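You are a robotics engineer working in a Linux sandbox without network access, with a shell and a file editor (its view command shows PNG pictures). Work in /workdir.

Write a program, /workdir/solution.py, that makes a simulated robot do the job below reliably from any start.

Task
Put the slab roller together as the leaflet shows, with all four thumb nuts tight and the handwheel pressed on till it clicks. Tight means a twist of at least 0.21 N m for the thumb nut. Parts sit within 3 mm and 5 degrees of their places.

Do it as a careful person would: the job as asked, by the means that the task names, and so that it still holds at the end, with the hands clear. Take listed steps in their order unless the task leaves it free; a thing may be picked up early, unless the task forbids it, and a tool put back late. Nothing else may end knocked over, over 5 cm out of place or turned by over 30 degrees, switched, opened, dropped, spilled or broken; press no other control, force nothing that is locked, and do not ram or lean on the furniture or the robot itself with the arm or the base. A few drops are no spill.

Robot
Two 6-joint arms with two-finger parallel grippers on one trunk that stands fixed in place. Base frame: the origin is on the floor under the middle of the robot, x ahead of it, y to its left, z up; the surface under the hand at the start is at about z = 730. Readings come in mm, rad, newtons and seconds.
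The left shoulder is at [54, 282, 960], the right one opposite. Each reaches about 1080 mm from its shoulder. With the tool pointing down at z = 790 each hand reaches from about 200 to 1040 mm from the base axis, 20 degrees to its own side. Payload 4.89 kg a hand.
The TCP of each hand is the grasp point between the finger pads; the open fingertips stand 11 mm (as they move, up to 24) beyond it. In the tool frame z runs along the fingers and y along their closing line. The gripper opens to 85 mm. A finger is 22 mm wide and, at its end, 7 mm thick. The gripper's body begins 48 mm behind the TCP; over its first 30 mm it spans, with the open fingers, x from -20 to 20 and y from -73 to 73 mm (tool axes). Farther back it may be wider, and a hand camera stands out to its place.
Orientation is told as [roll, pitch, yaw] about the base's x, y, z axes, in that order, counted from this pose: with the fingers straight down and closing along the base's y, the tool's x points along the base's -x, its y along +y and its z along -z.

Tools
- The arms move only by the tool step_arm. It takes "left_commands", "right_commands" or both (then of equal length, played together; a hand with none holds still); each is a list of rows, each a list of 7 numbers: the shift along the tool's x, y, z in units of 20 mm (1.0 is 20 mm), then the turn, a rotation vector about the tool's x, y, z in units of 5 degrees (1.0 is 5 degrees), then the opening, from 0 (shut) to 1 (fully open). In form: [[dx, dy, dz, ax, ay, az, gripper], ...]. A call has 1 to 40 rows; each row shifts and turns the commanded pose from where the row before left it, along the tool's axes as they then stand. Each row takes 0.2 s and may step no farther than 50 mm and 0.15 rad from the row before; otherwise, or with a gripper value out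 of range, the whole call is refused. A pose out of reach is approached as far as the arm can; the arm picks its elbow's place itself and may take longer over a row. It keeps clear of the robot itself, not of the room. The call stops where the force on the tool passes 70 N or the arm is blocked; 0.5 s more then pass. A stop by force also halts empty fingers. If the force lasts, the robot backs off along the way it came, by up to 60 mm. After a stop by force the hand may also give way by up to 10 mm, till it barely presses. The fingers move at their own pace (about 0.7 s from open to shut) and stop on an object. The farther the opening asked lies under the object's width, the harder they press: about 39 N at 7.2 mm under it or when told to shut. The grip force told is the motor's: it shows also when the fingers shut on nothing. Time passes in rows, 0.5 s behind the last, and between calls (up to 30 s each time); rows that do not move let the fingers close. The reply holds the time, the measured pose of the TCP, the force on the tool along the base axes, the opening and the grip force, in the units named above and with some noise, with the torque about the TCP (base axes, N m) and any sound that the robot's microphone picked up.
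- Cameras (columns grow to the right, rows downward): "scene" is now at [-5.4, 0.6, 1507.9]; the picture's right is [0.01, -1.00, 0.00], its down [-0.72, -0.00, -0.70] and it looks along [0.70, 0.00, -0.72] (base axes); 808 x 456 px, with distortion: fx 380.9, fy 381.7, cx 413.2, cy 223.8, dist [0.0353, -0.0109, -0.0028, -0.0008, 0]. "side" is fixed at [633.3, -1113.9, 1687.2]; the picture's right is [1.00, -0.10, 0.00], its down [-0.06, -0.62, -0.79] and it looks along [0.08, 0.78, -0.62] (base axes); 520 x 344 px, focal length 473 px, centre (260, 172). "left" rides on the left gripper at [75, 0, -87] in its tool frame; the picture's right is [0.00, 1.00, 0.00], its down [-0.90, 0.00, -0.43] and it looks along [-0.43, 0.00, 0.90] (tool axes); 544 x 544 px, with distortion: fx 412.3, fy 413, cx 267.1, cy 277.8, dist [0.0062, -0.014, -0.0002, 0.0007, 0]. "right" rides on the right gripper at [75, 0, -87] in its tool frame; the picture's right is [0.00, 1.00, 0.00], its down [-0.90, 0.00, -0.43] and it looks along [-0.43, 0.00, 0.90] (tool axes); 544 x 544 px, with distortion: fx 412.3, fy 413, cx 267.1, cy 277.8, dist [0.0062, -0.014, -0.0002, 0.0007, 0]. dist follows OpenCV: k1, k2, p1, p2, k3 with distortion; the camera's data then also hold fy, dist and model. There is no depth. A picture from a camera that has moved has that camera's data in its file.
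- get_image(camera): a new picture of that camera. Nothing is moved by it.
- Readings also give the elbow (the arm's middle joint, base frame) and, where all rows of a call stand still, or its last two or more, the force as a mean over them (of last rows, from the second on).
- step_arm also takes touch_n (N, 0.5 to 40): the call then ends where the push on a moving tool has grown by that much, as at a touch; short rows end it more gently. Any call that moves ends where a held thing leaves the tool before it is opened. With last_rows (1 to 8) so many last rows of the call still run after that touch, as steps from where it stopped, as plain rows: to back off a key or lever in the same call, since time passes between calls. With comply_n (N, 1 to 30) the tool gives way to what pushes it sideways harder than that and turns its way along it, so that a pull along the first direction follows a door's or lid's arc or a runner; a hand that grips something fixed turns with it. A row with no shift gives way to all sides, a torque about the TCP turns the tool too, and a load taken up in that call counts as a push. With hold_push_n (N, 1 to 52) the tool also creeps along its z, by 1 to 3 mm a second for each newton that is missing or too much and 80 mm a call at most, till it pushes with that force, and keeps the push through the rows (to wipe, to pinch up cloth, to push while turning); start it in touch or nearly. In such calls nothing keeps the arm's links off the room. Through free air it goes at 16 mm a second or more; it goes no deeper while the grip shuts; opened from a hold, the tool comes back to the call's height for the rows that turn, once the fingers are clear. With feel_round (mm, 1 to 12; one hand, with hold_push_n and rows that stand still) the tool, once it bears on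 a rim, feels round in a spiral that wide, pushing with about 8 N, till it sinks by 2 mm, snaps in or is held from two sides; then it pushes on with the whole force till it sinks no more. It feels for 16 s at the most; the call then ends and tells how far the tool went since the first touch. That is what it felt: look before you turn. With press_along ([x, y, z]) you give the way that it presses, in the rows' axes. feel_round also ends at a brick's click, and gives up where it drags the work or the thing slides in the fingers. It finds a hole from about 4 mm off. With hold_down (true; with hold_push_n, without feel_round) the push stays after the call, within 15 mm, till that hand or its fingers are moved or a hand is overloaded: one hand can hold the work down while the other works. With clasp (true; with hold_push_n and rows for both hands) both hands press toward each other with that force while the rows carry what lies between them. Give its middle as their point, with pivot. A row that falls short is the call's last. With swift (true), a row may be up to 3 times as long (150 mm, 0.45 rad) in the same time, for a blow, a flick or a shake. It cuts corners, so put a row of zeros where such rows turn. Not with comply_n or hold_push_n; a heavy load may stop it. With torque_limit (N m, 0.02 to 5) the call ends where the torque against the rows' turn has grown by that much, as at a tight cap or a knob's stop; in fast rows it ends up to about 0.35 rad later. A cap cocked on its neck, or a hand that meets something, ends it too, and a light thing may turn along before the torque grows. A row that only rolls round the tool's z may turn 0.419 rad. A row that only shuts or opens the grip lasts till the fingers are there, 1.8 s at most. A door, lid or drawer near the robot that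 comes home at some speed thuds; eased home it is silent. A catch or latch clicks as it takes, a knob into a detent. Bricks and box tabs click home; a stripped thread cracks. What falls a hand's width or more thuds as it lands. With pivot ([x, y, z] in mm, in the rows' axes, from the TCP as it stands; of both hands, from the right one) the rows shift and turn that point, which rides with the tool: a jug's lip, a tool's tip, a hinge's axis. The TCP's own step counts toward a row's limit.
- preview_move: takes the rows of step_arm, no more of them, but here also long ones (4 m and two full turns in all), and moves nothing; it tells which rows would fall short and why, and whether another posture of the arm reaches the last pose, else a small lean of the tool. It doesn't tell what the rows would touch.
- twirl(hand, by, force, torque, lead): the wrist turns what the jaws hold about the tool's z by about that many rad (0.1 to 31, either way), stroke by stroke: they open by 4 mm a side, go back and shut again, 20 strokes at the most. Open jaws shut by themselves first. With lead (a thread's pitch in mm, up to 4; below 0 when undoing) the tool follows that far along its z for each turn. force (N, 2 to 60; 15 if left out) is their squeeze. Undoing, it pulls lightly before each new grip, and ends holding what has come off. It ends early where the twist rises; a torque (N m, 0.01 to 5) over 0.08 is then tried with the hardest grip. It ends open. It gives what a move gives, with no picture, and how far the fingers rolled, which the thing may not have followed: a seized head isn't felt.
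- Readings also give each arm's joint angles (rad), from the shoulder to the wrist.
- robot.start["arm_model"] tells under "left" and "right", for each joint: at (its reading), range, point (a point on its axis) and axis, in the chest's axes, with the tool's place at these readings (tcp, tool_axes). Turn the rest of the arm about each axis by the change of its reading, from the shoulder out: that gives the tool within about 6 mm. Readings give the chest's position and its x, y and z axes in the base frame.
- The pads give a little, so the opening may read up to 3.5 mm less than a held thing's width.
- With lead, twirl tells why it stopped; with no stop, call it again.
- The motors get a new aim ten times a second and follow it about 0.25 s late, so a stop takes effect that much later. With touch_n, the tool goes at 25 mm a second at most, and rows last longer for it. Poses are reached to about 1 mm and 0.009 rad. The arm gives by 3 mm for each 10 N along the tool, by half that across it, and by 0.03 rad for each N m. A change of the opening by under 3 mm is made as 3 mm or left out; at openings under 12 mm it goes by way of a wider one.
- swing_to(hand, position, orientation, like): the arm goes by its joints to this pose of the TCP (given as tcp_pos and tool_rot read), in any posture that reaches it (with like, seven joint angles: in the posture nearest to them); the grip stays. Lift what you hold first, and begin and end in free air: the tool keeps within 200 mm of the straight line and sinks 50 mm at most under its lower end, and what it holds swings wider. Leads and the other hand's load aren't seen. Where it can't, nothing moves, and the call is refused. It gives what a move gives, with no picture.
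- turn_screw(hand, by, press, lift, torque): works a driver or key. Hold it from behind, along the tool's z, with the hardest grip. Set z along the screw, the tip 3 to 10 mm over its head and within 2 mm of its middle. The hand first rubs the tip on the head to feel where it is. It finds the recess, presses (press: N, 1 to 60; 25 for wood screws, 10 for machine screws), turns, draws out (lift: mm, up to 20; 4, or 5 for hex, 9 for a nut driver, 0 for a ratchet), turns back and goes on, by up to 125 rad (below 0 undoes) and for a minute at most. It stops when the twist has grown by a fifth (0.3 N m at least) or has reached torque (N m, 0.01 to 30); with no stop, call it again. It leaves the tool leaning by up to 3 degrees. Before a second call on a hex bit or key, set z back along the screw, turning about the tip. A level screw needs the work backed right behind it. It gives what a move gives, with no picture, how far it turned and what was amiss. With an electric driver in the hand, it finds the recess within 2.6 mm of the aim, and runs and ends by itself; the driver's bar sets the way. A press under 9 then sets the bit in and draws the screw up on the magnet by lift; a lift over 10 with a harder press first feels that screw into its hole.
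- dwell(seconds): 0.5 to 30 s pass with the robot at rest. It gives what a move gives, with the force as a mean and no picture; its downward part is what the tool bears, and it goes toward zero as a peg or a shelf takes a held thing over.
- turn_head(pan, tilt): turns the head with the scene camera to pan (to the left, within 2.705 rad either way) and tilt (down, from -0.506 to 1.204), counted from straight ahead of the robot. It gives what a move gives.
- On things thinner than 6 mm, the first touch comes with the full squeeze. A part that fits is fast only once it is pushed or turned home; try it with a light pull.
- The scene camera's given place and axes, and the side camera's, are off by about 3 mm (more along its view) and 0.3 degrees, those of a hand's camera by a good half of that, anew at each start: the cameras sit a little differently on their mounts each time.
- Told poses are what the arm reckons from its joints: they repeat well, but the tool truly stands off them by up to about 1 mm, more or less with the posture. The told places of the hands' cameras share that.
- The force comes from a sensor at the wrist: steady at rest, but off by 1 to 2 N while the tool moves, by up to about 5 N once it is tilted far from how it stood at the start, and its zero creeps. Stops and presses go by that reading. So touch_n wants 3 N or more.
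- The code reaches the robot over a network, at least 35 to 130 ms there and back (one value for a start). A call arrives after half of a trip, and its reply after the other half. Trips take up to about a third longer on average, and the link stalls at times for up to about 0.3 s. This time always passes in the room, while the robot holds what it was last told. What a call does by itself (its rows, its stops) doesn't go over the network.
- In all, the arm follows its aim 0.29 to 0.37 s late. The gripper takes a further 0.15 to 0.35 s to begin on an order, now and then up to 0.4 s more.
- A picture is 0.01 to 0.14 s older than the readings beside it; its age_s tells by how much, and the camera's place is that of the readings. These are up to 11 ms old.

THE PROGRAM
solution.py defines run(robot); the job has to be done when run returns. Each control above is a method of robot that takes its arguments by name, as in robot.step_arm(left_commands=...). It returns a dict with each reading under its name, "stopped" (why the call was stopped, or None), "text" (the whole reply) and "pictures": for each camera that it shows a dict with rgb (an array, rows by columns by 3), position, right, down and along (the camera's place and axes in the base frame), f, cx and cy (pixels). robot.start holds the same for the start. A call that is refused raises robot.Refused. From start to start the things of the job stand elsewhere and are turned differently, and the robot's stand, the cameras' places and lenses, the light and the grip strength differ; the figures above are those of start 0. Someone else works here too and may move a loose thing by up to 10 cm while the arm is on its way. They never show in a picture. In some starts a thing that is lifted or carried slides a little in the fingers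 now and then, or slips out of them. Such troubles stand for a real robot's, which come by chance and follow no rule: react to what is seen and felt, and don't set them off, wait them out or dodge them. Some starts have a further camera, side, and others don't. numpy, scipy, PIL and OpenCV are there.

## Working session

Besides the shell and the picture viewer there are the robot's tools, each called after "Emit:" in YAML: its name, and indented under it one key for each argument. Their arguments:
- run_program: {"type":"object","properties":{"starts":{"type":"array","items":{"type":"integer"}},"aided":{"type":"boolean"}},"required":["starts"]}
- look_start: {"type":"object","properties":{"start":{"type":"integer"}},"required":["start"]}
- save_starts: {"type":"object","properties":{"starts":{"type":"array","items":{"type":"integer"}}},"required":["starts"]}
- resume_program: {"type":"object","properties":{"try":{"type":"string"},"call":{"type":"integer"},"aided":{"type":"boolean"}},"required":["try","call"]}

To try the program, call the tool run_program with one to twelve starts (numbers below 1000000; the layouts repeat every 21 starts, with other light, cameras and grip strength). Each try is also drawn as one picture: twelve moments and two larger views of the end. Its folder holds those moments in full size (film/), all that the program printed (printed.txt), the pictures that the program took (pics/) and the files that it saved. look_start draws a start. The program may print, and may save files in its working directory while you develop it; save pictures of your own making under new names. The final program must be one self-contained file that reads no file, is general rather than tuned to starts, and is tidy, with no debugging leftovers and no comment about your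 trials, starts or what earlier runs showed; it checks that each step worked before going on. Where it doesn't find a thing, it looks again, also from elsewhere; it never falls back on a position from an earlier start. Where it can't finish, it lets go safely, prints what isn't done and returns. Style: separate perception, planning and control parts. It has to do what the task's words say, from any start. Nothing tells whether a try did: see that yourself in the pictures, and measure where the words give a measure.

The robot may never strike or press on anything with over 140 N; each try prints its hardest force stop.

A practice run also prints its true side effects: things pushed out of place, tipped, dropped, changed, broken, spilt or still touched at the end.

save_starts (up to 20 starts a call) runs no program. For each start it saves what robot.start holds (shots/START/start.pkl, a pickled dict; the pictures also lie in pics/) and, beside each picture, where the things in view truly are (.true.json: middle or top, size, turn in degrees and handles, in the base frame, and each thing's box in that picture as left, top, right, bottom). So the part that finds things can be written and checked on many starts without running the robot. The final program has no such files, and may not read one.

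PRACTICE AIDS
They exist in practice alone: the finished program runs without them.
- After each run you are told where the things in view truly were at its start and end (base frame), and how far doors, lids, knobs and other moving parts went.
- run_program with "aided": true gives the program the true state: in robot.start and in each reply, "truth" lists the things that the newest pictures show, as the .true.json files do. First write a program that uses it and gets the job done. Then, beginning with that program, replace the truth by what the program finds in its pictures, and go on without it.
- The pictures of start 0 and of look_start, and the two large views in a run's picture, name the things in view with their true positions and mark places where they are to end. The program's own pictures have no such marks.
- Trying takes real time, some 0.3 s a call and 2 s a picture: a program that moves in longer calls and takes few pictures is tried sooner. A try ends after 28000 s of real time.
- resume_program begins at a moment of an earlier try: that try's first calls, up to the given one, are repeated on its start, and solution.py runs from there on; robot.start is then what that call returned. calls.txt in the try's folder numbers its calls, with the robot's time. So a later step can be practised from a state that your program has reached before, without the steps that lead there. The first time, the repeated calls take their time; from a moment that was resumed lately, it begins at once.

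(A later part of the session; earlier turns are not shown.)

```bash
cd /workdir && cat src/d_world.py
```

```text
SURE, LIKELY, HOPELESS = 1.27, 1.0, 0.75


class Part:
    """A part of the kit.  T is None while it is missing; seat is set once it is on the machine."""

    def __init__(self, kind):
        self.kind, self.T, self.seat = kind, None, None
        self.score, self.fast, self.regrips, self.failures = 0.0, False, 0, []

    def seen(self, T, score):
        self.T, self.score = T if score > LIKELY else None, score

    @property
    def doubtful(self):
        """Whether it lies loose and fits the pictures less well than it should; small nuts often do."""
        return self.T is not None and self.seat is None and self.score < SURE and self.kind is not NUT


class Relief:
    """How high the known things stand over a grid of spots on the ground."""

    def __init__(self, spots, things):
        self.tops, self.steps = spots.copy(), np.linalg.inv((np.array([spots[1, 0], spots[0, 1]]) - spots[0, 0])[:, :2])
        points = np.vstack([apply(T, shape.skin(4.0)) for shape, T in things if shape is not LEAFLET_SHAPE])
        points = points[np.linalg.norm((spots[self.cells(points)] - points)[:, :2], axis=1) < 4]
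        np.maximum.at(self.tops[..., 2], self.cells(points), points[:, 2])

    def cells(self, points):
        cells = np.rint((points - self.tops[0, 0])[..., :2] @ self.steps).astype(int)
        return tuple(np.clip(cells[..., i], 0, self.tops.shape[i] - 1) for i in range(2))

    def perches(self, kind, spots, stencil):
        """A function that tells, for a turn, where a part comes to rest over the spots, if its colour shows there."""
        def places_for(R):
            inner = probes(kind)[0] @ R.T
            heights = (self.tops[..., 2][self.cells(spots[:, None] + inner)] - inner[:, 2]).max(1)
            places = np.vstack([np.c_[spots[:, :2], heights + more] for more in (3, -3)])
            return places[stencil.share(places[:, None] + inner[:6]) > 0.5]

        return places_for


class World:
    """Where things are, as far as the pictures have shown."""

    def __init__(self, base, board, leaflet):
        self.base, self.site, self.board = base, base, board  # board: its corners in the frame of site
        self.fixtures = [] if leaflet is None else [(LEAFLET_SHAPE, leaflet)]
        self.parts = [Part(kind) for kind in STEPS for _ in kind.seats]

    def things(self, *without):
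        """Shapes and poses of all that is known, the base first."""
        return [(BASE_SHAPE, self.base)] + self.fixtures + [(part.kind.shape, part.T) for part in self.parts
                                                            if part.T is not None and part not in without]

    def add_stands(self):
        """Take note of the chocks and the holder in which the round parts lie at first."""
        for part in self.parts:
            if part.kind.stand is not None and part.T is not None and part.kind.rest_of(part.T) == 0:
                foot = (*part.T[:2, 3], self.ground(part.T[:3, 3]))
                self.fixtures.append((part.kind.stand, pose(foot, turn(Z * (heading(part.T[:3, 1]) - math.pi / 2)))))

    def move_base(self, T):
        T = levelled(shifted(T, Z * (self.base[2, 3] - T[2, 3])))
        for part in self.parts:
            if part.seat is not None:
                part.T = T @ inverse(self.base) @ part.T
        self.base = T

    def track_base(self, views, carried=None, hiding=()):
        """Follow the base, which may slide on the board and which each arm meets a little elsewhere."""
        others = self.things(carried)[1:] + list(hiding)
        T, share = fit_pose(views, BASE_SHAPE, self.base, others, SLIDING, (8, 4, 2))
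        if share < 0.55:
            wide = fit_pose(views, BASE_SHAPE, self.base, others, SLIDING * (15, 15, 1, 1, 1, 15), (24, 14, 8, 4, 2))
            T, share = wide if wide[1] > max(share + 0.2, 0.55) else (T, share)
        note("base", round(share, 2), offset_from(T, self.base) * (1, 1, 1, 57, 57, 57))
        if share > 0.45:
            self.move_base(T)
        return share > 0.45

    def loose(self, kind):
        return [part for part in self.parts if part.kind is kind and part.T is not None and part.seat is None]

    def missing(self, kind=None):
        return [part for part in self.parts if kind in (None, part.kind) and part.T is None]

    def occupant(self, seat):
        return next((part for part in self.parts if part.seat is seat), None)

    def open_steps(self):
        """The kinds and seats that are still to be done, in the leaflet's order."""
        return [(kind, seat) for kind in STEPS for seat in kind.seats
                if self.occupant(seat) is None or not self.occupant(seat).fast]

    def way_in(self, kind):
        return self.base[:3, 1] if kind is WHEEL else -Z

    def on_plate(self, points, grow=0.0):
        return (np.abs(apply(inverse(self.base), points)[..., :2]) < vec(PLATE_X, PLATE_Y) + grow).all(-1)

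    def ground(self, points, grow=0.0):
        """The height of the table, the board or the plate under each of the points."""
        q = apply(inverse(self.site), points)[..., :2]
        on_board = ((q > self.board[0] - grow) & (q < self.board[1] + grow)).all(-1)
        return self.base[2, 3] - PLATE_THICK * ~self.on_plate(points, grow) - BOARD_THICK * ~on_board

    def floating(self, kind, T, others):
        """From 0 for a part that lies on the ground to 1 for one that touches nothing."""
        skin = apply(T, kind.skin)
        high = (skin[:, 2] - self.ground(skin, -1.0)).min()
        if high < 2.5:
            return ramp(-high, 2.5, 14.0)
        apart = min(shape.distance(apply(inverse(there), skin)).min() for shape, there in others)
        return ramp(high, 2.5, 14.0) * (0.3 + 0.7 * ramp(apart, 1.5, 6.0))

    def settled(self, kind, T):
        """How a part comes to lie that is let go at T, on or just over the ground."""
        if kind.rest_of(T) is None:
            up = max((A[:3, :3] @ kind.rests[0][2] for A in kind.alike(T)), key=lambda up: up[2])
            T = turned(T, swing(up, Z), min(apply(T, kind.skin), key=lambda point: point[2])) if up[2] > 0.55 else T
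        return shifted(T, Z * (self.ground(T[:3, 3]) + kind.height(T[:3, :3]) - T[2, 3]))

    def spots(self, around=None, reach=220.0, step=4.0, grow=4.0):
        """A grid of points on the ground, on and around the board or near a place."""
        low, high = self.board[0] - (60, 90), self.board[1] + (220, 90)
        if around is not None:
            middle = apply(inverse(self.site), around)[:2]
            low, high = middle - reach, middle + reach
        spots = apply(self.site, grid(low, high, 0, step))
        spots[..., 2] = self.ground(spots, grow)
        return spots

    def lying_near(self, kind, T):
        """A function that tells, for a turn, where a part may lie on the ground close to T."""
        spots = np.vstack([self.spots(T[:3, 3], 12.0, 1.5, grow).reshape(-1, 3) for grow in (-5, 2)])
        spots = np.unique(spots, axis=0)
        return lambda R: spots + Z * kind.height(R)

    def crowded(self, kind, T, others):
        """Whether a part there would be within something else."""
        inner = apply(T, probes(kind)[0])
        return any((shape.distance(apply(inverse(there), inner)) < -1.5).mean() > 0.08 for shape, there in others)

    def rate(self, stencil, kind, T, others, leeway, radii=(7, 4, 2)):
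        """Fit a part near T; gives a score up to 1.6 and the pose."""
        T, share = fit_part(best_views(stencil.maps, T[:3, 3]), kind, T, others, leeway, radii)
        colour = stencil.scorer(kind, T)(T[None, :3, 3], T[None, :3, :3])[0] / (0.5 if kind is NUT else 0.65)
        colour = max(colour, 0.8 * stencil.blends(apply(T, probes(kind)[0])))
        return share + 0.6 * min(colour, 1) - 0.4 * self.floating(kind, T, others) - 0.05 * (kind.rest_of(T) != 0), T

    def examine(self, stencil, kind, T, others):
        """As rate, but where the fit is doubtful it also tries places and leanings nearby."""
        score, T = self.rate(stencil, kind, T, others, RESTING)
        if kind is NUT and score > HOPELESS - 0.15 and (score < SURE + 0.05 or kind.rest_of(T) != 0):
            T = tumble(best_views(stencil.maps, T[:3, 3]), kind, self.lying_near(kind, T), others, 1.0,
                       ANYHOW * (1, 1, 0.1, 1, 1, 1))
            return self.rate(stencil, kind, T, others, STEADY, (2,))
        for start in [shifted(T, by * T[:3, kind.lengthwise]) for by in (0, -9, 9, -20, 20, -32, 32)]:
            if HOPELESS < score < SURE:
                score, T = max((score, T), self.rate(stencil, kind, start, others, ANYHOW), key=lambda option: option[0])
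        return score, T

    def stencil(self, views, kind, others):
        """The part's colour in the views.  Only orange is unlike all the rest of the kit."""
        things = [(shape, T) for shape, T in others if shape is not BASE_SHAPE and shape.bounds[1][2] > 5]
        if kind.colour == "orange":
            alike = [(shape, T) for shape, T in things if shape in (kind.shape, WHEEL.shape, LEAFLET_SHAPE)]
            return Stencil(views, kind.colour, alike + [(STRIP_SHAPE, self.base)], things)
        return Stencil(views, kind.colour, things + [(BASE_SHAPE, self.base)] * (kind.colour == "blue"))

    def find(self, views, kind, around=None):
        """Look for the missing parts of a kind, first in its usual way of lying."""
        missing, doubtful = self.missing(kind), []
        stencil = self.stencil(views, kind, self.things()) if missing else None
        for rests in (kind.rests[:1], kind.rests[1:]):
            for T in search(stencil, kind, self.spots(around), rests)[:4 * len(missing) + 3] if missing else ():
                others = self.things()
                if not missing or self.crowded(kind, T, others):
                    continue
                colour, T = shake(stencil.scorer(kind, T), T, RESTING * (1, 1, 0.3, 1, 1, 1))
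                if colour < 0.3 or (kind is NUT and any(gap(T, other)[0] < 8 for _, other in doubtful)):
                    continue
                turns = [turn(Z * step * 2.5 / kind.reach) @ half @ T[:3, :3]
                         for step in range(-2, 3) for half in half_turns(Z)]
                T = likeliest(best_views(views, T[:3, 3]), kind, turns, self.lying_near(kind, T), 1.0)[0]
                score, T = self.examine(stencil, kind, T, others)
                note("find", kind.name, round(colour, 2), round(score, 2), apply(inverse(self.base), T[:3, 3]))
                if score < SURE:
                    doubtful.append((score, T))
                elif not self.crowded(kind, T, others):
                    missing.pop().seen(T, score)
        for score, T in sorted(doubtful, key=lambda option: -option[0]):
            if missing and not self.crowded(kind, T, self.things()):
                missing.pop().seen(T, score)

    def rummage(self, views, part, around, reach):
        """Look for a part that may lean or lie on other things, first where most of its colour shows."""
        kind, others = part.kind, self.things(part)
        relief = Relief(self.spots(around, reach + kind.reach, 4.0, -2.0), others)
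        plain, stencil = Stencil(views, kind.colour), self.stencil(views, kind, others)
        points = relief.tops[:, :, None, None] + np.outer((6, 14, 24, 36), Z)[:, None]
        weights = (ramp(plain.share(points), 0.5, 0.8) * (0.1 + stencil.share(points))).max(2)
        away = np.linalg.norm((relief.tops - around)[..., :2], axis=2)
        weights *= np.exp(-away / 200) * (away < reach) * np.any([view.shows(relief.tops, 30) for view in views], 0)
        for _ in range(10):
            to_beat = LIKELY + 0.08 if part.T is None else part.score
            if to_beat > SURE or not weights.any():
                break
            blurred = cv2.GaussianBlur(weights, (0, 0), kind.reach / 16) * (weights > 0)
            cell = np.unravel_index(blurred.argmax(), weights.shape)
            patch = tuple(slice(max(i - 8, 0), i + 9) for i in cell)
            spots, weights[patch] = relief.tops[patch].reshape(-1, 3), 0
            T = tumble(best_views(views, spots.mean(0))[:2], kind, relief.perches(kind, spots, plain), others, 3.0, ANYHOW)
            if T is not None:
                score, T = self.rate(stencil, kind, T, others, ANYHOW)
                witnesses = sum(view.shows(apply(T, kind.skin)).mean() > 0.8 for view in views)
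                score -= 0.15 * (witnesses < 2)
                note("rummage", kind.name, round(score, 2), witnesses, apply(inverse(self.base), T[:3, 3]), apply(inverse(self.base), spots.mean(0)))
                if witnesses and score > to_beat and not self.crowded(kind, T, others):
                    part.seen(T, score)

    def find_all(self, views, around=None):
        for kind in (GAP, CAP, WHEEL, DRIVEN, GUARD, PLAIN, FEED, LOWER, NUT):
            self.find(views, kind, around)

    def review(self, views):
        """Forget the loose parts that the views would show if they were still there."""
        for part in self.parts:
            if part.T is not None and part.seat is None:
                others, points = self.things(part), apply(part.T, probes(part.kind)[0])
                showing = [view for view in views if view.sees(points, others).mean() > 0.7]
                if showing:
                    score, T = self.examine(self.stencil(showing, part.kind, others), part.kind, part.T, others)
                    note("review", part.kind.name, round(score, 2), round(gap(T, part.T)[0], 1))
                    part.seen(T, score)

    def sight_at_seat(self, views, part, seat, backs):
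        """A part's pose in its seat or one of backs mm before it, or None if the views don't show it there."""
        kind, others, stencil = part.kind, self.things(part), Stencil(views, part.kind.colour)
        options = []
        for back in backs:
            start = shifted(self.base @ seat, -self.way_in(kind) * back)
            T, share = fit_part(views, kind, start, others, ANYHOW / 4)
            inner = apply(T, probes(kind)[0])
            inner = inner[np.any([view.sees(inner, others) for view in views], 0)]
            colour = stencil.share(inner[None])[0] if len(inner) > 8 else 0.0
            note("at seat", kind.name, back, round(share, 2), round(colour, 2), offset_from(T, self.base @ seat) * (1, 1, 1, 57, 57, 57))
            if share > 0.5 and colour > 0.3:
                options.append((share - back / 1000, T))
        return max(options, key=lambda option: option[0])[1] if options else None

    def sits(self, kind, T, seat, proud):
        """Whether a part at T is in a seat, standing out of it by proud at the most."""
        place = self.base @ seat
        offset = offset_from(kind.nearest(T, place), place)
        out = -offset[:3] @ self.way_in(kind)
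        return (np.linalg.norm(offset[:3] + out * self.way_in(kind)) < 2.7 and -4 < out < proud + (4.5 if proud else 2.7)
                and np.linalg.norm(offset[3:]) < (10 if proud else 5) * DEGREE)

    def place(self, part, T, seat):
        """Note where a part was seen, and whether that is in a seat."""
        kind, part.T = part.kind, T
        if T is None or not self.sits(kind, T, seat, kind.proud):
            part.seat, part.fast = None, False
        else:
            out = np.clip((self.base @ seat - T)[:3, 3] @ self.way_in(kind), 0, kind.proud)
            part.T = shifted(self.base @ seat, -self.way_in(kind) * out)
            part.seat, part.fast = seat, part.fast or not kind.proud

    def update(self, views, around=None):
        """Bring the places of all things up to date; a part that fell may also have found a seat."""
        if not self.track_base(views):
            base = find_base(views)
            self.move_base(self.base if base is None else base)
        self.review(views)
        self.find_all(views, around)
        for kind, _ in self.open_steps()[:1]:
            for seat, part in itertools.product(kind.seats, self.loose(kind) + self.missing(kind)):
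                if self.occupant(seat) is None and part.seat is None:
                    self.place(part, part.T if part.T is not None else
                               self.sight_at_seat(views, part, seat, np.arange(0, kind.entry + 4, 7)), seat)
        for part in self.missing():
            if part is self.missing(part.kind)[0]:
                self.rummage(views, part, self.base[:3, 3] if around is None else around, 450.0)
        for part in self.parts:
            if part.doubtful:
                self.rummage(views, part, part.T[:3, 3], 45.0)
```

```bash
cd /workdir && cat src/e_planning.py
```

```text
# =====================================================================================
# Planning: which hand takes a part how, and by which way it gets there.
# =====================================================================================

MOST_LEAN = 62 * DEGREE
TIGHT, ROOMY, TRAVEL_ROOM = 1.5, 7.0, 16.0
LINK_RADIUS = 60.0
FAST, GENTLE, SLOW = 45.0, 16.0, 5.0  # mm a row
PARK = vec(380, 540, 1080)  # where the left hand waits; the right one does opposite

# G is the tool's pose in the part's frame.  Till the fingers shut, the tool stands off it by cant.
Grip = collections.namedtuple("Grip", "G width cost cant", defaults=[np.eye(4)])
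Stance = collections.namedtuple("Stance", "cost tool opening short")  # short: how far over its place a part is let go
Plan = collections.namedtuple("Plan", "cost arm part grip take put seat")
Leg = collections.namedtuple("Leg", "poses narrow")


class Kinematics:
    """An arm's build, to tell beforehand which poses it reaches and where its links then are."""

    def __init__(self, start, side):
        model = start["arm_model"][side]
        chest = pose(start["chest position"], np.transpose(start["chest axes"]))
        moving = [i for i, (low, high) in enumerate(model["range"]) if high > low]
        points, axes = apply(chest, np.array(model["point"])[moving]), np.array(model["axis"])[moving] @ chest[:3, :3].T
        tool, across = chest @ pose(model["tcp"], np.transpose(model["tool_axes"])), axes[1]
        self.shoulder, self.hand = points[0], (tool[:3, 3] - points[4]) @ tool[:3, 2]
        wrist = tool[:3, 3] - self.hand * tool[:3, 2]
        self.aside, self.link = (wrist - points[0]) @ across, (wrist - points[3]) @ unit(np.cross(across, tool[:3, 2]))
        self.upper, self.fore = (np.linalg.norm(np.cross(points[i + 1] - points[i], across)) for i in (1, 2))
        self.other_arm = np.linspace(self.shoulder * (1, -1, 1), PARK * (1, -np.sign(self.shoulder[1]), 1), 5)[:, :2]
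        self.roll_limit = model["range"][-1][1] - 0.08
        self.roll_zero = (math.atan2(across @ tool[:3, 0], across @ tool[:3, 1])
                          - np.sign(axes[-1] @ tool[:3, 2]) * model["at"][-1])

    def _wrist(self, T):
        wrist = T[:3, 3] - self.hand * T[:3, 2]
        out = wrist - self.shoulder
        bearing = heading(out) - math.asin(self.aside / max(math.hypot(*out[:2]), abs(self.aside)))
        across = vec(-math.sin(bearing), math.cos(bearing), 0)
        sideways = vec(across[1] * T[2, 2], -across[0] * T[2, 2], across[0] * T[1, 2] - across[1] * T[0, 2])
        knuckle = wrist - self.link * unit(sideways)
        return wrist, knuckle, knuckle - self.aside * across, across

    def stretch(self, T):
        """How far the arm is stretched out at a pose: 1 is straight."""
        return np.linalg.norm(self._wrist(T)[2] - self.shoulder) / (self.upper + self.fore)

    def roll(self, T):
        """How far the last joint has turned the tool about its z."""
        across = self._wrist(T)[3]
        return wrap(math.atan2(across @ T[:3, 0], across @ T[:3, 1]) - self.roll_zero)

    def reaches(self, T):
        """Whether the arm gets to a pose, with its wrist well away from the other arm as that waits."""
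        return (0.3 < self.stretch(T) < 0.991 and abs(self.roll(T)) < self.roll_limit
                and np.linalg.norm(self.other_arm - T[:2, 3] + self.hand * T[:2, 2], axis=1).min() > 270)

    def pulled_in(self, T):
        """T, or the pose that the arm still reaches on the way from there to the shoulder."""
        inward = unit((self.shoulder - T[:3, 3]) * (1, 1, 0))
        for _ in range(8):
            excess = (self.stretch(T) - 0.9915) * (self.upper + self.fore)
            if excess < 0:
                break
            T = shifted(T, inward * (excess + 0.5))
        return T

    def links(self, T):
        """Middles of balls that cover the wrist and the near end of the forearm."""
        wrist, knuckle, end, across = self._wrist(T)
        span = min(np.linalg.norm(end - self.shoulder), self.upper + self.fore)
        bend = math.acos(np.clip((span ** 2 + self.fore ** 2 - self.upper ** 2) / (2 * span * self.fore), -1, 1))
        back = turn(across * bend) @ unit(self.shoulder - end)
        return np.array([wrist, (wrist + knuckle) / 2, knuckle, (knuckle + end) / 2, end, end + 80 * back,
                         end + 160 * back])


class Room:
    """The obstacles as they stand."""

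    def __init__(self, world, *without):
        self.world, self.things = world, world.things(*without)
        rim = slab((*world.board[0], -PLATE_THICK - 0.1), (*world.board[1], -PLATE_THICK)).points
        clouds = [apply(T, shape.skin(8.0 if shape is LEAFLET_SHAPE else 4.0)) for shape, T in self.things]
        points = np.vstack(clouds + [apply(world.site, rim)])
        inner = (points[:, 2] < world.ground(points, -3.0) + 0.5)
        self.points = points[~inner].astype(np.float32)
        self.tree = cKDTree(self.points)

    def clearance(self, shape, T, enough):
        """The distance of a shape from everything else, told up to enough."""
        corners = apply(T, shape.corners)
        nearest = min(enough, (corners[:, 2] - self.world.ground(corners)).min())
        if nearest > 0:
            low, high = corners.min(0) - enough, corners.max(0) + enough
            points = self.points[self.points[:, 2] > low[2]]
            for axis in range(2):
                points = points[(points[:, axis] > low[axis]) & (points[:, axis] < high[axis])]
            points = apply(inverse(T), points)
            points = points[((points > shape.bounds[0] - enough) & (points < shape.bounds[1] + enough)).all(1)]
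            if len(points):
                nearest = min(nearest, shape.distance(points).min())
        return nearest

    def arm_clearance(self, arm, T, opening, enough):
        links = arm.kinematics.links(T)
        apart = np.minimum(self.tree.query(links, distance_upper_bound=LINK_RADIUS + enough)[0],
                           links[:, 2] - self.world.ground(links)).min() - LINK_RADIUS
        return apart if apart < 0 else min(apart, self.clearance(hand_shape(round(opening)), T, enough))

    def in_sight(self, eye, points):
        """The share of the points that nothing hides from eye."""
        hidden = np.zeros(len(points), bool)
        for shape, T in self.things:
            hidden |= shape.hides(apply(inverse(T), eye), apply(inverse(T), points))
        return 1 - hidden.mean()

    def free_spots(self, radius):
        """Points on the board, and by how much more than a radius it is bare around each."""
        world = self.world
        spots = apply(world.site, grid(world.board[0] + radius, world.board[1] - radius, -PLATE_THICK, 15))
        spots = spots.reshape(-1, 3)
        spots = spots[world.ground(spots) < spots[:, 2] + 1]
        standing = self.points[self.points[:, 2] > spots[0, 2] + 1]
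        return spots, cKDTree(standing[:, :2]).query(spots[:, :2])[0] - radius


def lean_of(T):
    return math.acos(np.clip(-T[2, 2], -1, 1))


@functools.lru_cache(None)
def grips_of(kind):
    """All ways to hold a part, the best first."""
    grips, asides = [], (0, -5, 5) if kind is NUT else (0,)
    for (point, across, width, cost), sign, step, bite, aside in itertools.product(kind.pinches, SIGNS, range(24),
                                                                                   kind.bites, asides):
        along = turn(across * step * math.pi / 12) @ (-Z if abs(across[2]) < 0.5 else Y)
        if kind.spin is not None and (step > 0 if across[kind.spin] else sign < 0):
            continue
        R = np.c_[np.cross(sign * across, along), sign * across, along]
        G = pose(point + R @ vec(aside, 0, bite - fingertip(width)), R)
        palm = apply(inverse(G), kind.skin)
        if not ((palm[:, 2] < -44) & (np.abs(palm[:, 0]) < 23)).any() and palm[:, 2].min() > -78:
            grips.append(Grip(G, width, cost + 0.5 * kind.bites.index(bite) + abs(aside) / 6))
    return sorted(grips, key=lambda grip: grip.cost)


@functools.lru_cache(None)
def canted_grips_of(kind):
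    """Ways to get a part out of a corner: the pads meet it askew and turn it as they shut."""
    grips = []
    for grip, angle, draw in itertools.product(grips_of(kind), vec(-20, -10, 10, 20) * DEGREE, (0, 4)):
        cant = turned(pose(-Z * draw), X * angle, Z * (fingertip(grip.width) - 6))
        grips.append(grip._replace(cost=grip.cost + 6 * abs(angle) + draw / 3, cant=cant))
    return grips


def upright_grip(kind):
    """The best grip from straight above on a part in its seat."""
    return next(grip for grip in grips_of(kind) if grip.G[2, 2] < -0.999)


def pressing_pose(wheel, way):
    """The tool's pose whose shut fingertips touch the back of the wheel's hub, leaning away from its rim."""
    T = tool_pose((0, 0, 0), heading(way) + math.pi, -30 * DEGREE)
    return shifted(T, apply(wheel, vec(0, -6, 0)) - apply(T, vec(11, 0, fingertip(0))))


def stance_costs(arm, tools):
    """What speaks against each tool pose before obstacles are looked at; those out of question are left out."""
    options, tools = [], [T for T in tools if T[2, 2] < -math.cos(MOST_LEAN)]
    now = arm.kinematics.roll(arm.tcp) if tools else 0.0
    for T in tools:
        if arm.kinematics.reaches(T):
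            options.append(((lean_of(T) / (30 * DEGREE)) ** 2 + float(ramp(arm.kinematics.stretch(T), 0.96, 0.99))
                            + 0.08 * abs(arm.kinematics.roll(T) - now), T))
    return sorted(options, key=lambda option: option[0])


def best_stance(room, arm, grip, options, spares, shorts, worst):
    """The best of the options at which the fingers can open and shut, if it costs less than worst."""
    best = None
    for (cost, T), short in sorted(itertools.product(options, shorts), key=lambda pair: pair[0][0] + pair[1] / 12):
        cost += short / 12
        if cost >= worst:
            break
        T = shifted(T, Z * short)
        apart = room.arm_clearance(arm, T, grip.width, ROOMY)
        for index, spare in enumerate(spares if apart > TIGHT else ()):
            opening = min(grip.width + spare, FULL_OPENING)
            least = min(apart, room.clearance(hand_shape(round(opening)), T, ROOMY))
            total = cost + 0.5 * index + 2.5 * float(ramp(least, ROOMY, TIGHT)) ** 2
            if least > TIGHT and total < worst and (lean_of(T) < 0.1 or TIGHT < min(
                    room.clearance(hand_shape(round(opening)), shifted(T, by * 18), ROOMY) for by in (Z, -T[:3, 2]))):
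                best, worst = Stance(total, T, opening, short), total
            if least >= apart:
                break
    return best


def take_options(arm, part, grip):
    tools = np.array(part.kind.alike(part.T) if part.kind.spin is not None else [part.T]) @ grip.G @ grip.cant
    return sorted(((cost + 1.5 * sum(gap(T, failed)[0] < 7 and gap(T, failed)[1] < 0.2 for failed in part.failures), T)
                   for cost, T in stance_costs(arm, tools) if arm.kinematics.reaches(shifted(T, Z * 25))),
                  key=lambda option: option[0])


def plan_take(room, arm, grip, options, worst):
    return best_stance(room, arm, grip, options, (14, 9, 6), (0,), worst)


def best_plan(world, arms, parts, grips, puts_of, shorts, seat, worst):
    """The cheapest way to take one of the parts and put it down at one of puts_of(arm, part, grip)."""
    best, rooms, options, puts = None, {part: Room(world, part) for part in parts}, [], {}
    for part, arm, grip in itertools.product(parts, arms, grips):
        takes = take_options(arm, part, grip)
        if takes:
            far = np.linalg.norm(part.T[:2, 3] - arm.kinematics.shoulder[:2]) / 1000
            options.append((grip.cost + far + 0.3 * arm.parked, takes, part, arm, grip))
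    for cost, takes, part, arm, grip in sorted(options, key=lambda option: option[0] + option[1][0][0]):
        if cost + takes[0][0] >= worst:
            break
        key = (arm, id(grip.G), part if seat is None else None)
        if key not in puts:
            puts[key] = best_stance(rooms[part], arm, grip, puts_of(arm, part, grip), (8, 4), shorts,
                                    worst - cost - takes[0][0])
        take = puts[key] and plan_take(rooms[part], arm, grip, takes, worst - cost - puts[key].cost)
        if take:
            worst = cost + take.cost + puts[key].cost
            best = Plan(worst, arm, part, grip, take, puts[key], seat)
    return best


def seat_options(world, arm, kind, grip, seat):
    """The tool poses, with their costs, that bring a part into its seat."""
    tools = np.array(kind.alike(world.base @ seat)) @ grip.G
    tools = tools[tools[:, 2, 2] < -math.cos(2 * DEGREE if kind is NUT else 40 * DEGREE)]
    return [(cost, T) for cost, T in stance_costs(arm, tools)
            if arm.kinematics.reaches(shifted(T, world.way_in(kind) * -(kind.entry + 12)))]


def plan_seating(world, arms, parts, seat):
    """A plan that takes one of the parts straight to a seat, or None."""
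    kind = parts[0].kind
    return best_plan(world, arms, parts, grips_of(kind),
                     lambda arm, part, grip: seat_options(world, arm, kind, grip, seat), kind.drops, seat, 10.0)


def plan_fastening(world, arms, part, tools, opening):
    """The arm and the tool pose, of those given or turned half round, with which to work on a part on the machine."""
    room, grip, options = Room(world, part), Grip(None, opening, 0), []
    tools = [T @ pose(R=R) for T in tools for R in half_turns(Z)]
    for arm in arms:
        stance = best_stance(room, arm, grip, stance_costs(arm, tools), (0,), (0,), np.inf)
        if stance is not None:
            options.append((stance.cost + 2 * arm.parked, arm, stance.tool))
    return min(options, key=lambda option: option[0])[1:] if options else None


def resting_places(world, arms, part, seat, count=5):
    """A few bare spots on the board, from which a hand that reaches the seat can take the part.

    Each comes with its cost and the direction of that hand's shoulder.
    """
    kind, chosen = part.kind, []
    able = [arm for arm in arms if any(seat_options(world, arm, kind, grip, seat) for grip in grips_of(kind))] or arms
    spots, spare = Room(world, part).free_spots(0.8 * kind.reach + 8)
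    stretches = np.array([[arm.kinematics.stretch(tool_pose(spot + Z * 100)) for arm in able] for spot in spots])
    away = np.linalg.norm(spots - part.T[:3, 3], axis=1)
    costs = away / 400 + 3 * ramp(away, 70, 40) + 1.5 * ramp(spare, 55, 0) + 8 * (spare < 0) + np.maximum(0, -spare)
    costs += 20 * np.maximum(0, stretches.min(1) - 0.94)
    for i in np.argsort(costs):
        if len(chosen) < count and all(np.linalg.norm(spots[i] - spot) > 60 for _, spot, _ in chosen):
            shoulder = able[stretches[i].argmin()].kinematics.shoulder
            chosen.append((costs[i], spots[i], unit((shoulder - spots[i]) * (1, 1, 0))))
    return chosen


def resting_options(arm, part, grip, places):
    """The tool poses, with their costs, that lay a part down, best in its usual way of lying.

    Into that it may be set down askew, so far that it still tips the right way by itself.  In
    another, the side that is to come up next should face the arm, which leans best that way.
    """
    kind, now, options = part.kind, part.kind.rest_of(part.T), []
    for index, rest in enumerate(kind.rests[:3 if now is None else now + 1]):
        turns = np.array([T[:3, :3] for T in kind.alike(pose(R=rest))]) @ grip.G[:3, :3]
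        level = turns[turns[:, 2, 2].argmin()]
        upright = swing(level[:, 2], -Z)
        next_up = [flip @ kind.rests[index - 1][2] for flip in kind.flips]
        for askew in vec(0, 20, 50)[:1 if index else 3 if kind is GUARD else 2] * DEGREE:
            tool = turn(unit(upright) * askew) @ level
            if askew > np.linalg.norm(upright) or tool[2, 2] > -math.cos(MOST_LEAN):
                continue
            cost = 1.5 * (askew > 0) + 8 * index + 2 * min(part.regrips, 3) * (index == now)
            for (place_cost, spot, to_arm), yaw in itertools.product(places, range(12)):
                R = turn(Z * yaw * math.pi / 6) @ tool @ grip.G[:3, :3].T
                averted = 1 - max(to_arm @ R @ up for up in next_up) if index else 0.0
                options += [(cost + place_cost + 3 * averted + more, T)
                            for more, T in stance_costs(arm, [pose(spot + Z * kind.height(R), R) @ grip.G])]
    return sorted(options, key=lambda option: option[0])


def plan_resting(world, arms, parts, grips, seat):
    """A plan that lays one of the parts down where and how it is better to take, or None."""
    places = {part: resting_places(world, arms, part, seat) for part in parts}
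    return best_plan(world, arms, parts, grips, lambda arm, part, grip: resting_options(arm, part, grip, places[part]),
                     (0, 2.5, 5), None, 36.0)


def plan_next(world, arms, kind, seat):
    """A plan that seats a part or, if that is awkward, lays it ready; one that lies on the machine goes first."""
    loose = world.loose(kind)
    for parts in ([part for part in loose if world.on_plate(part.T[:3, 3], 20)], loose):
        if parts:
            plan = plan_seating(world, arms, parts, seat)
            if plan is None or (plan.cost > 7 and not plan.part.regrips):
                plan = (plan_resting(world, arms, parts, grips_of(kind), seat) or plan
                        or plan_resting(world, arms, parts, canted_grips_of(kind), seat))
            if plan is not None:
                return plan
    return None


def between(A, B, speed, roll=None):
    """Poses on the straight way to B, a row apart; roll is about how far the tool is to spin on it."""
    tip = swing(A[:3, 2], B[:3, 2])
    spin = heading(A[:3, :3].T @ turn(-tip) @ B[:3, 0])
    if roll is not None:
        spin = roll + wrap(spin - roll)
    turning = math.hypot(spin, np.linalg.norm(tip))
    count = max(1, math.ceil(np.linalg.norm(B[:3, 3] - A[:3, 3]) / speed - 1e-6), math.ceil(turning / 0.145))
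    return [pose(A[:3, 3] + s * (B[:3, 3] - A[:3, 3]), turn(tip * s) @ A[:3, :3] @ turn(Z * spin * s))
            for s in np.arange(1, count + 1) / count]


def nearest_on(poses, point):
    """The pose on a path that lies nearest to a point."""
    options = []
    for A, B in zip(poses, poses[1:]):
        way = B[:3, 3] - A[:3, 3]
        s = np.clip((point - A[:3, 3]) @ way / max(way @ way, 1e-9), 0, 1)
        options.append(nudged(A, s * offset_from(B, A)))
    return min(options, key=lambda T: np.linalg.norm(T[:3, 3] - point))


def plan_route(room, arm, start, goal, opening, load):
    """The lowest clear way to a goal, as three legs: up, across and down.

    load is the shape that the hand holds and its pose in the tool's frame, or None.
    """
    def narrowest(poses):
        least = TRAVEL_ROOM
        for T in poses:
            least = min(least, room.arm_clearance(arm, T, opening, TRAVEL_ROOM))
            if load is not None:
                least = min(least, room.clearance(load[0], T @ load[1], TRAVEL_ROOM))
            if least < -3:
                break
        return least

    def path(corners, step, roll=None):
        return [kinematics.pulled_in(T) for A, B in zip(corners, corners[1:]) for T in between(A, B, step, roll)]

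    def raised(T, level):
        return shifted(T, Z * max(0, level - T[2, 3]))

    def climb(end, level):
        """The corners of the roomiest way up from an end, straight or after a step aside, and its least gap."""
        best = [end, raised(end, level)], narrowest(path([end, raised(end, level)], 12.0))
        for step in range(8) if level > end[2, 3] + 20 else ():
            if best[1] > ROOMY:
                break
            aside = shifted(end, turn(Z * step * math.pi / 4) @ vec(12, 0, 8))
            corners = [end, aside, raised(aside, level)]
            least = narrowest(path(corners, 6.0))
            if least > best[1] + 2:
                best = corners, least
        return best

    def leg(corners, least, roll=None):
        moves = any(max(gap(corners[0], T)) > 1e-6 for T in corners)
        return Leg(path(corners, FAST if least > ROOMY else 2 * SLOW, roll) if moves else [], least <= ROOMY)

    kinematics = arm.kinematics
    roll = kinematics.roll(goal) - kinematics.roll(start)
    low, high = sorted((start[2, 3], goal[2, 3]))
    for level in np.arange(low, max(high, room.world.base[2, 3] + 340) + 25, 25):
        tops = [raised(start, level), raised(goal, level)]
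        if all(narrowest([T]) > TRAVEL_ROOM - 0.1 for T in [kinematics.pulled_in(tops[0])] + path(tops, 24.0, roll)):
            break
    (up, up_gap), (down, down_gap) = climb(start, level), climb(goal, level)
    across = [up[-1], down[-1]]
    return leg(up, up_gap), leg(across, narrowest(path(across, 24.0, roll)), roll), leg(down[::-1], down_gap)


def plan_retreat(room, arm, distance):
    """The shift that draws the open hand back along its fingers or, where that way is too narrow, upward."""
    def narrowest(way):
        return min(room.arm_clearance(arm, shifted(arm.tcp, way * s), arm.opening, 2 * TIGHT)
                   for s in np.arange(distance, 15, -8))

    return distance * max((-arm.tcp[:3, 2], Z), key=narrowest)


def look_pose(target, yaw, distance, lean=0.0):
    """The tool's pose whose camera has the target in the middle of its picture."""
    T = tool_pose((0, 0, 0), yaw, lean)
    return shifted(T, target - apply(T @ HAND_CAMERA, Z * distance))


def plan_look(room, arm, points, wanted, opening=FULL_OPENING, unlike=()):
    """A pose like the wanted one, in reach and in the clear, from which the camera sees the points, or None.

    Its line of sight differs from those of the poses in unlike.
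    """
    target = points.mean(0)
    distance = np.linalg.norm(apply(wanted, HAND_CAMERA[:3, 3]) - target)
    options = [wanted] + [look_pose(target, yaw * math.pi / 6, distance + more, lean * DEGREE)
                          for yaw in range(12) for lean in (-35, -18, 0, 18) for more in (0, 50, 110)]
    best, worst = None, np.inf
    for cost, T in sorted(((gap(T, wanted)[0] / 150 + gap(T, wanted)[1], T) for T in options), key=lambda o: o[0]):
        if cost >= worst:
            break
        sight = unit(apply(T, HAND_CAMERA[:3, 3]) - target)
        if (arm.kinematics.reaches(T) and room.arm_clearance(arm, T, opening, TRAVEL_ROOM) > (ROOMY if T is wanted else 15)
                and all(sight @ unit(apply(other, HAND_CAMERA[:3, 3]) - target) < 0.88 for other in unlike)):
            cost += 8 * max(0, 0.8 - room.in_sight(apply(T, HAND_CAMERA[:3, 3]), points))
            if cost < worst:
                best, worst = T, cost
    return best
```

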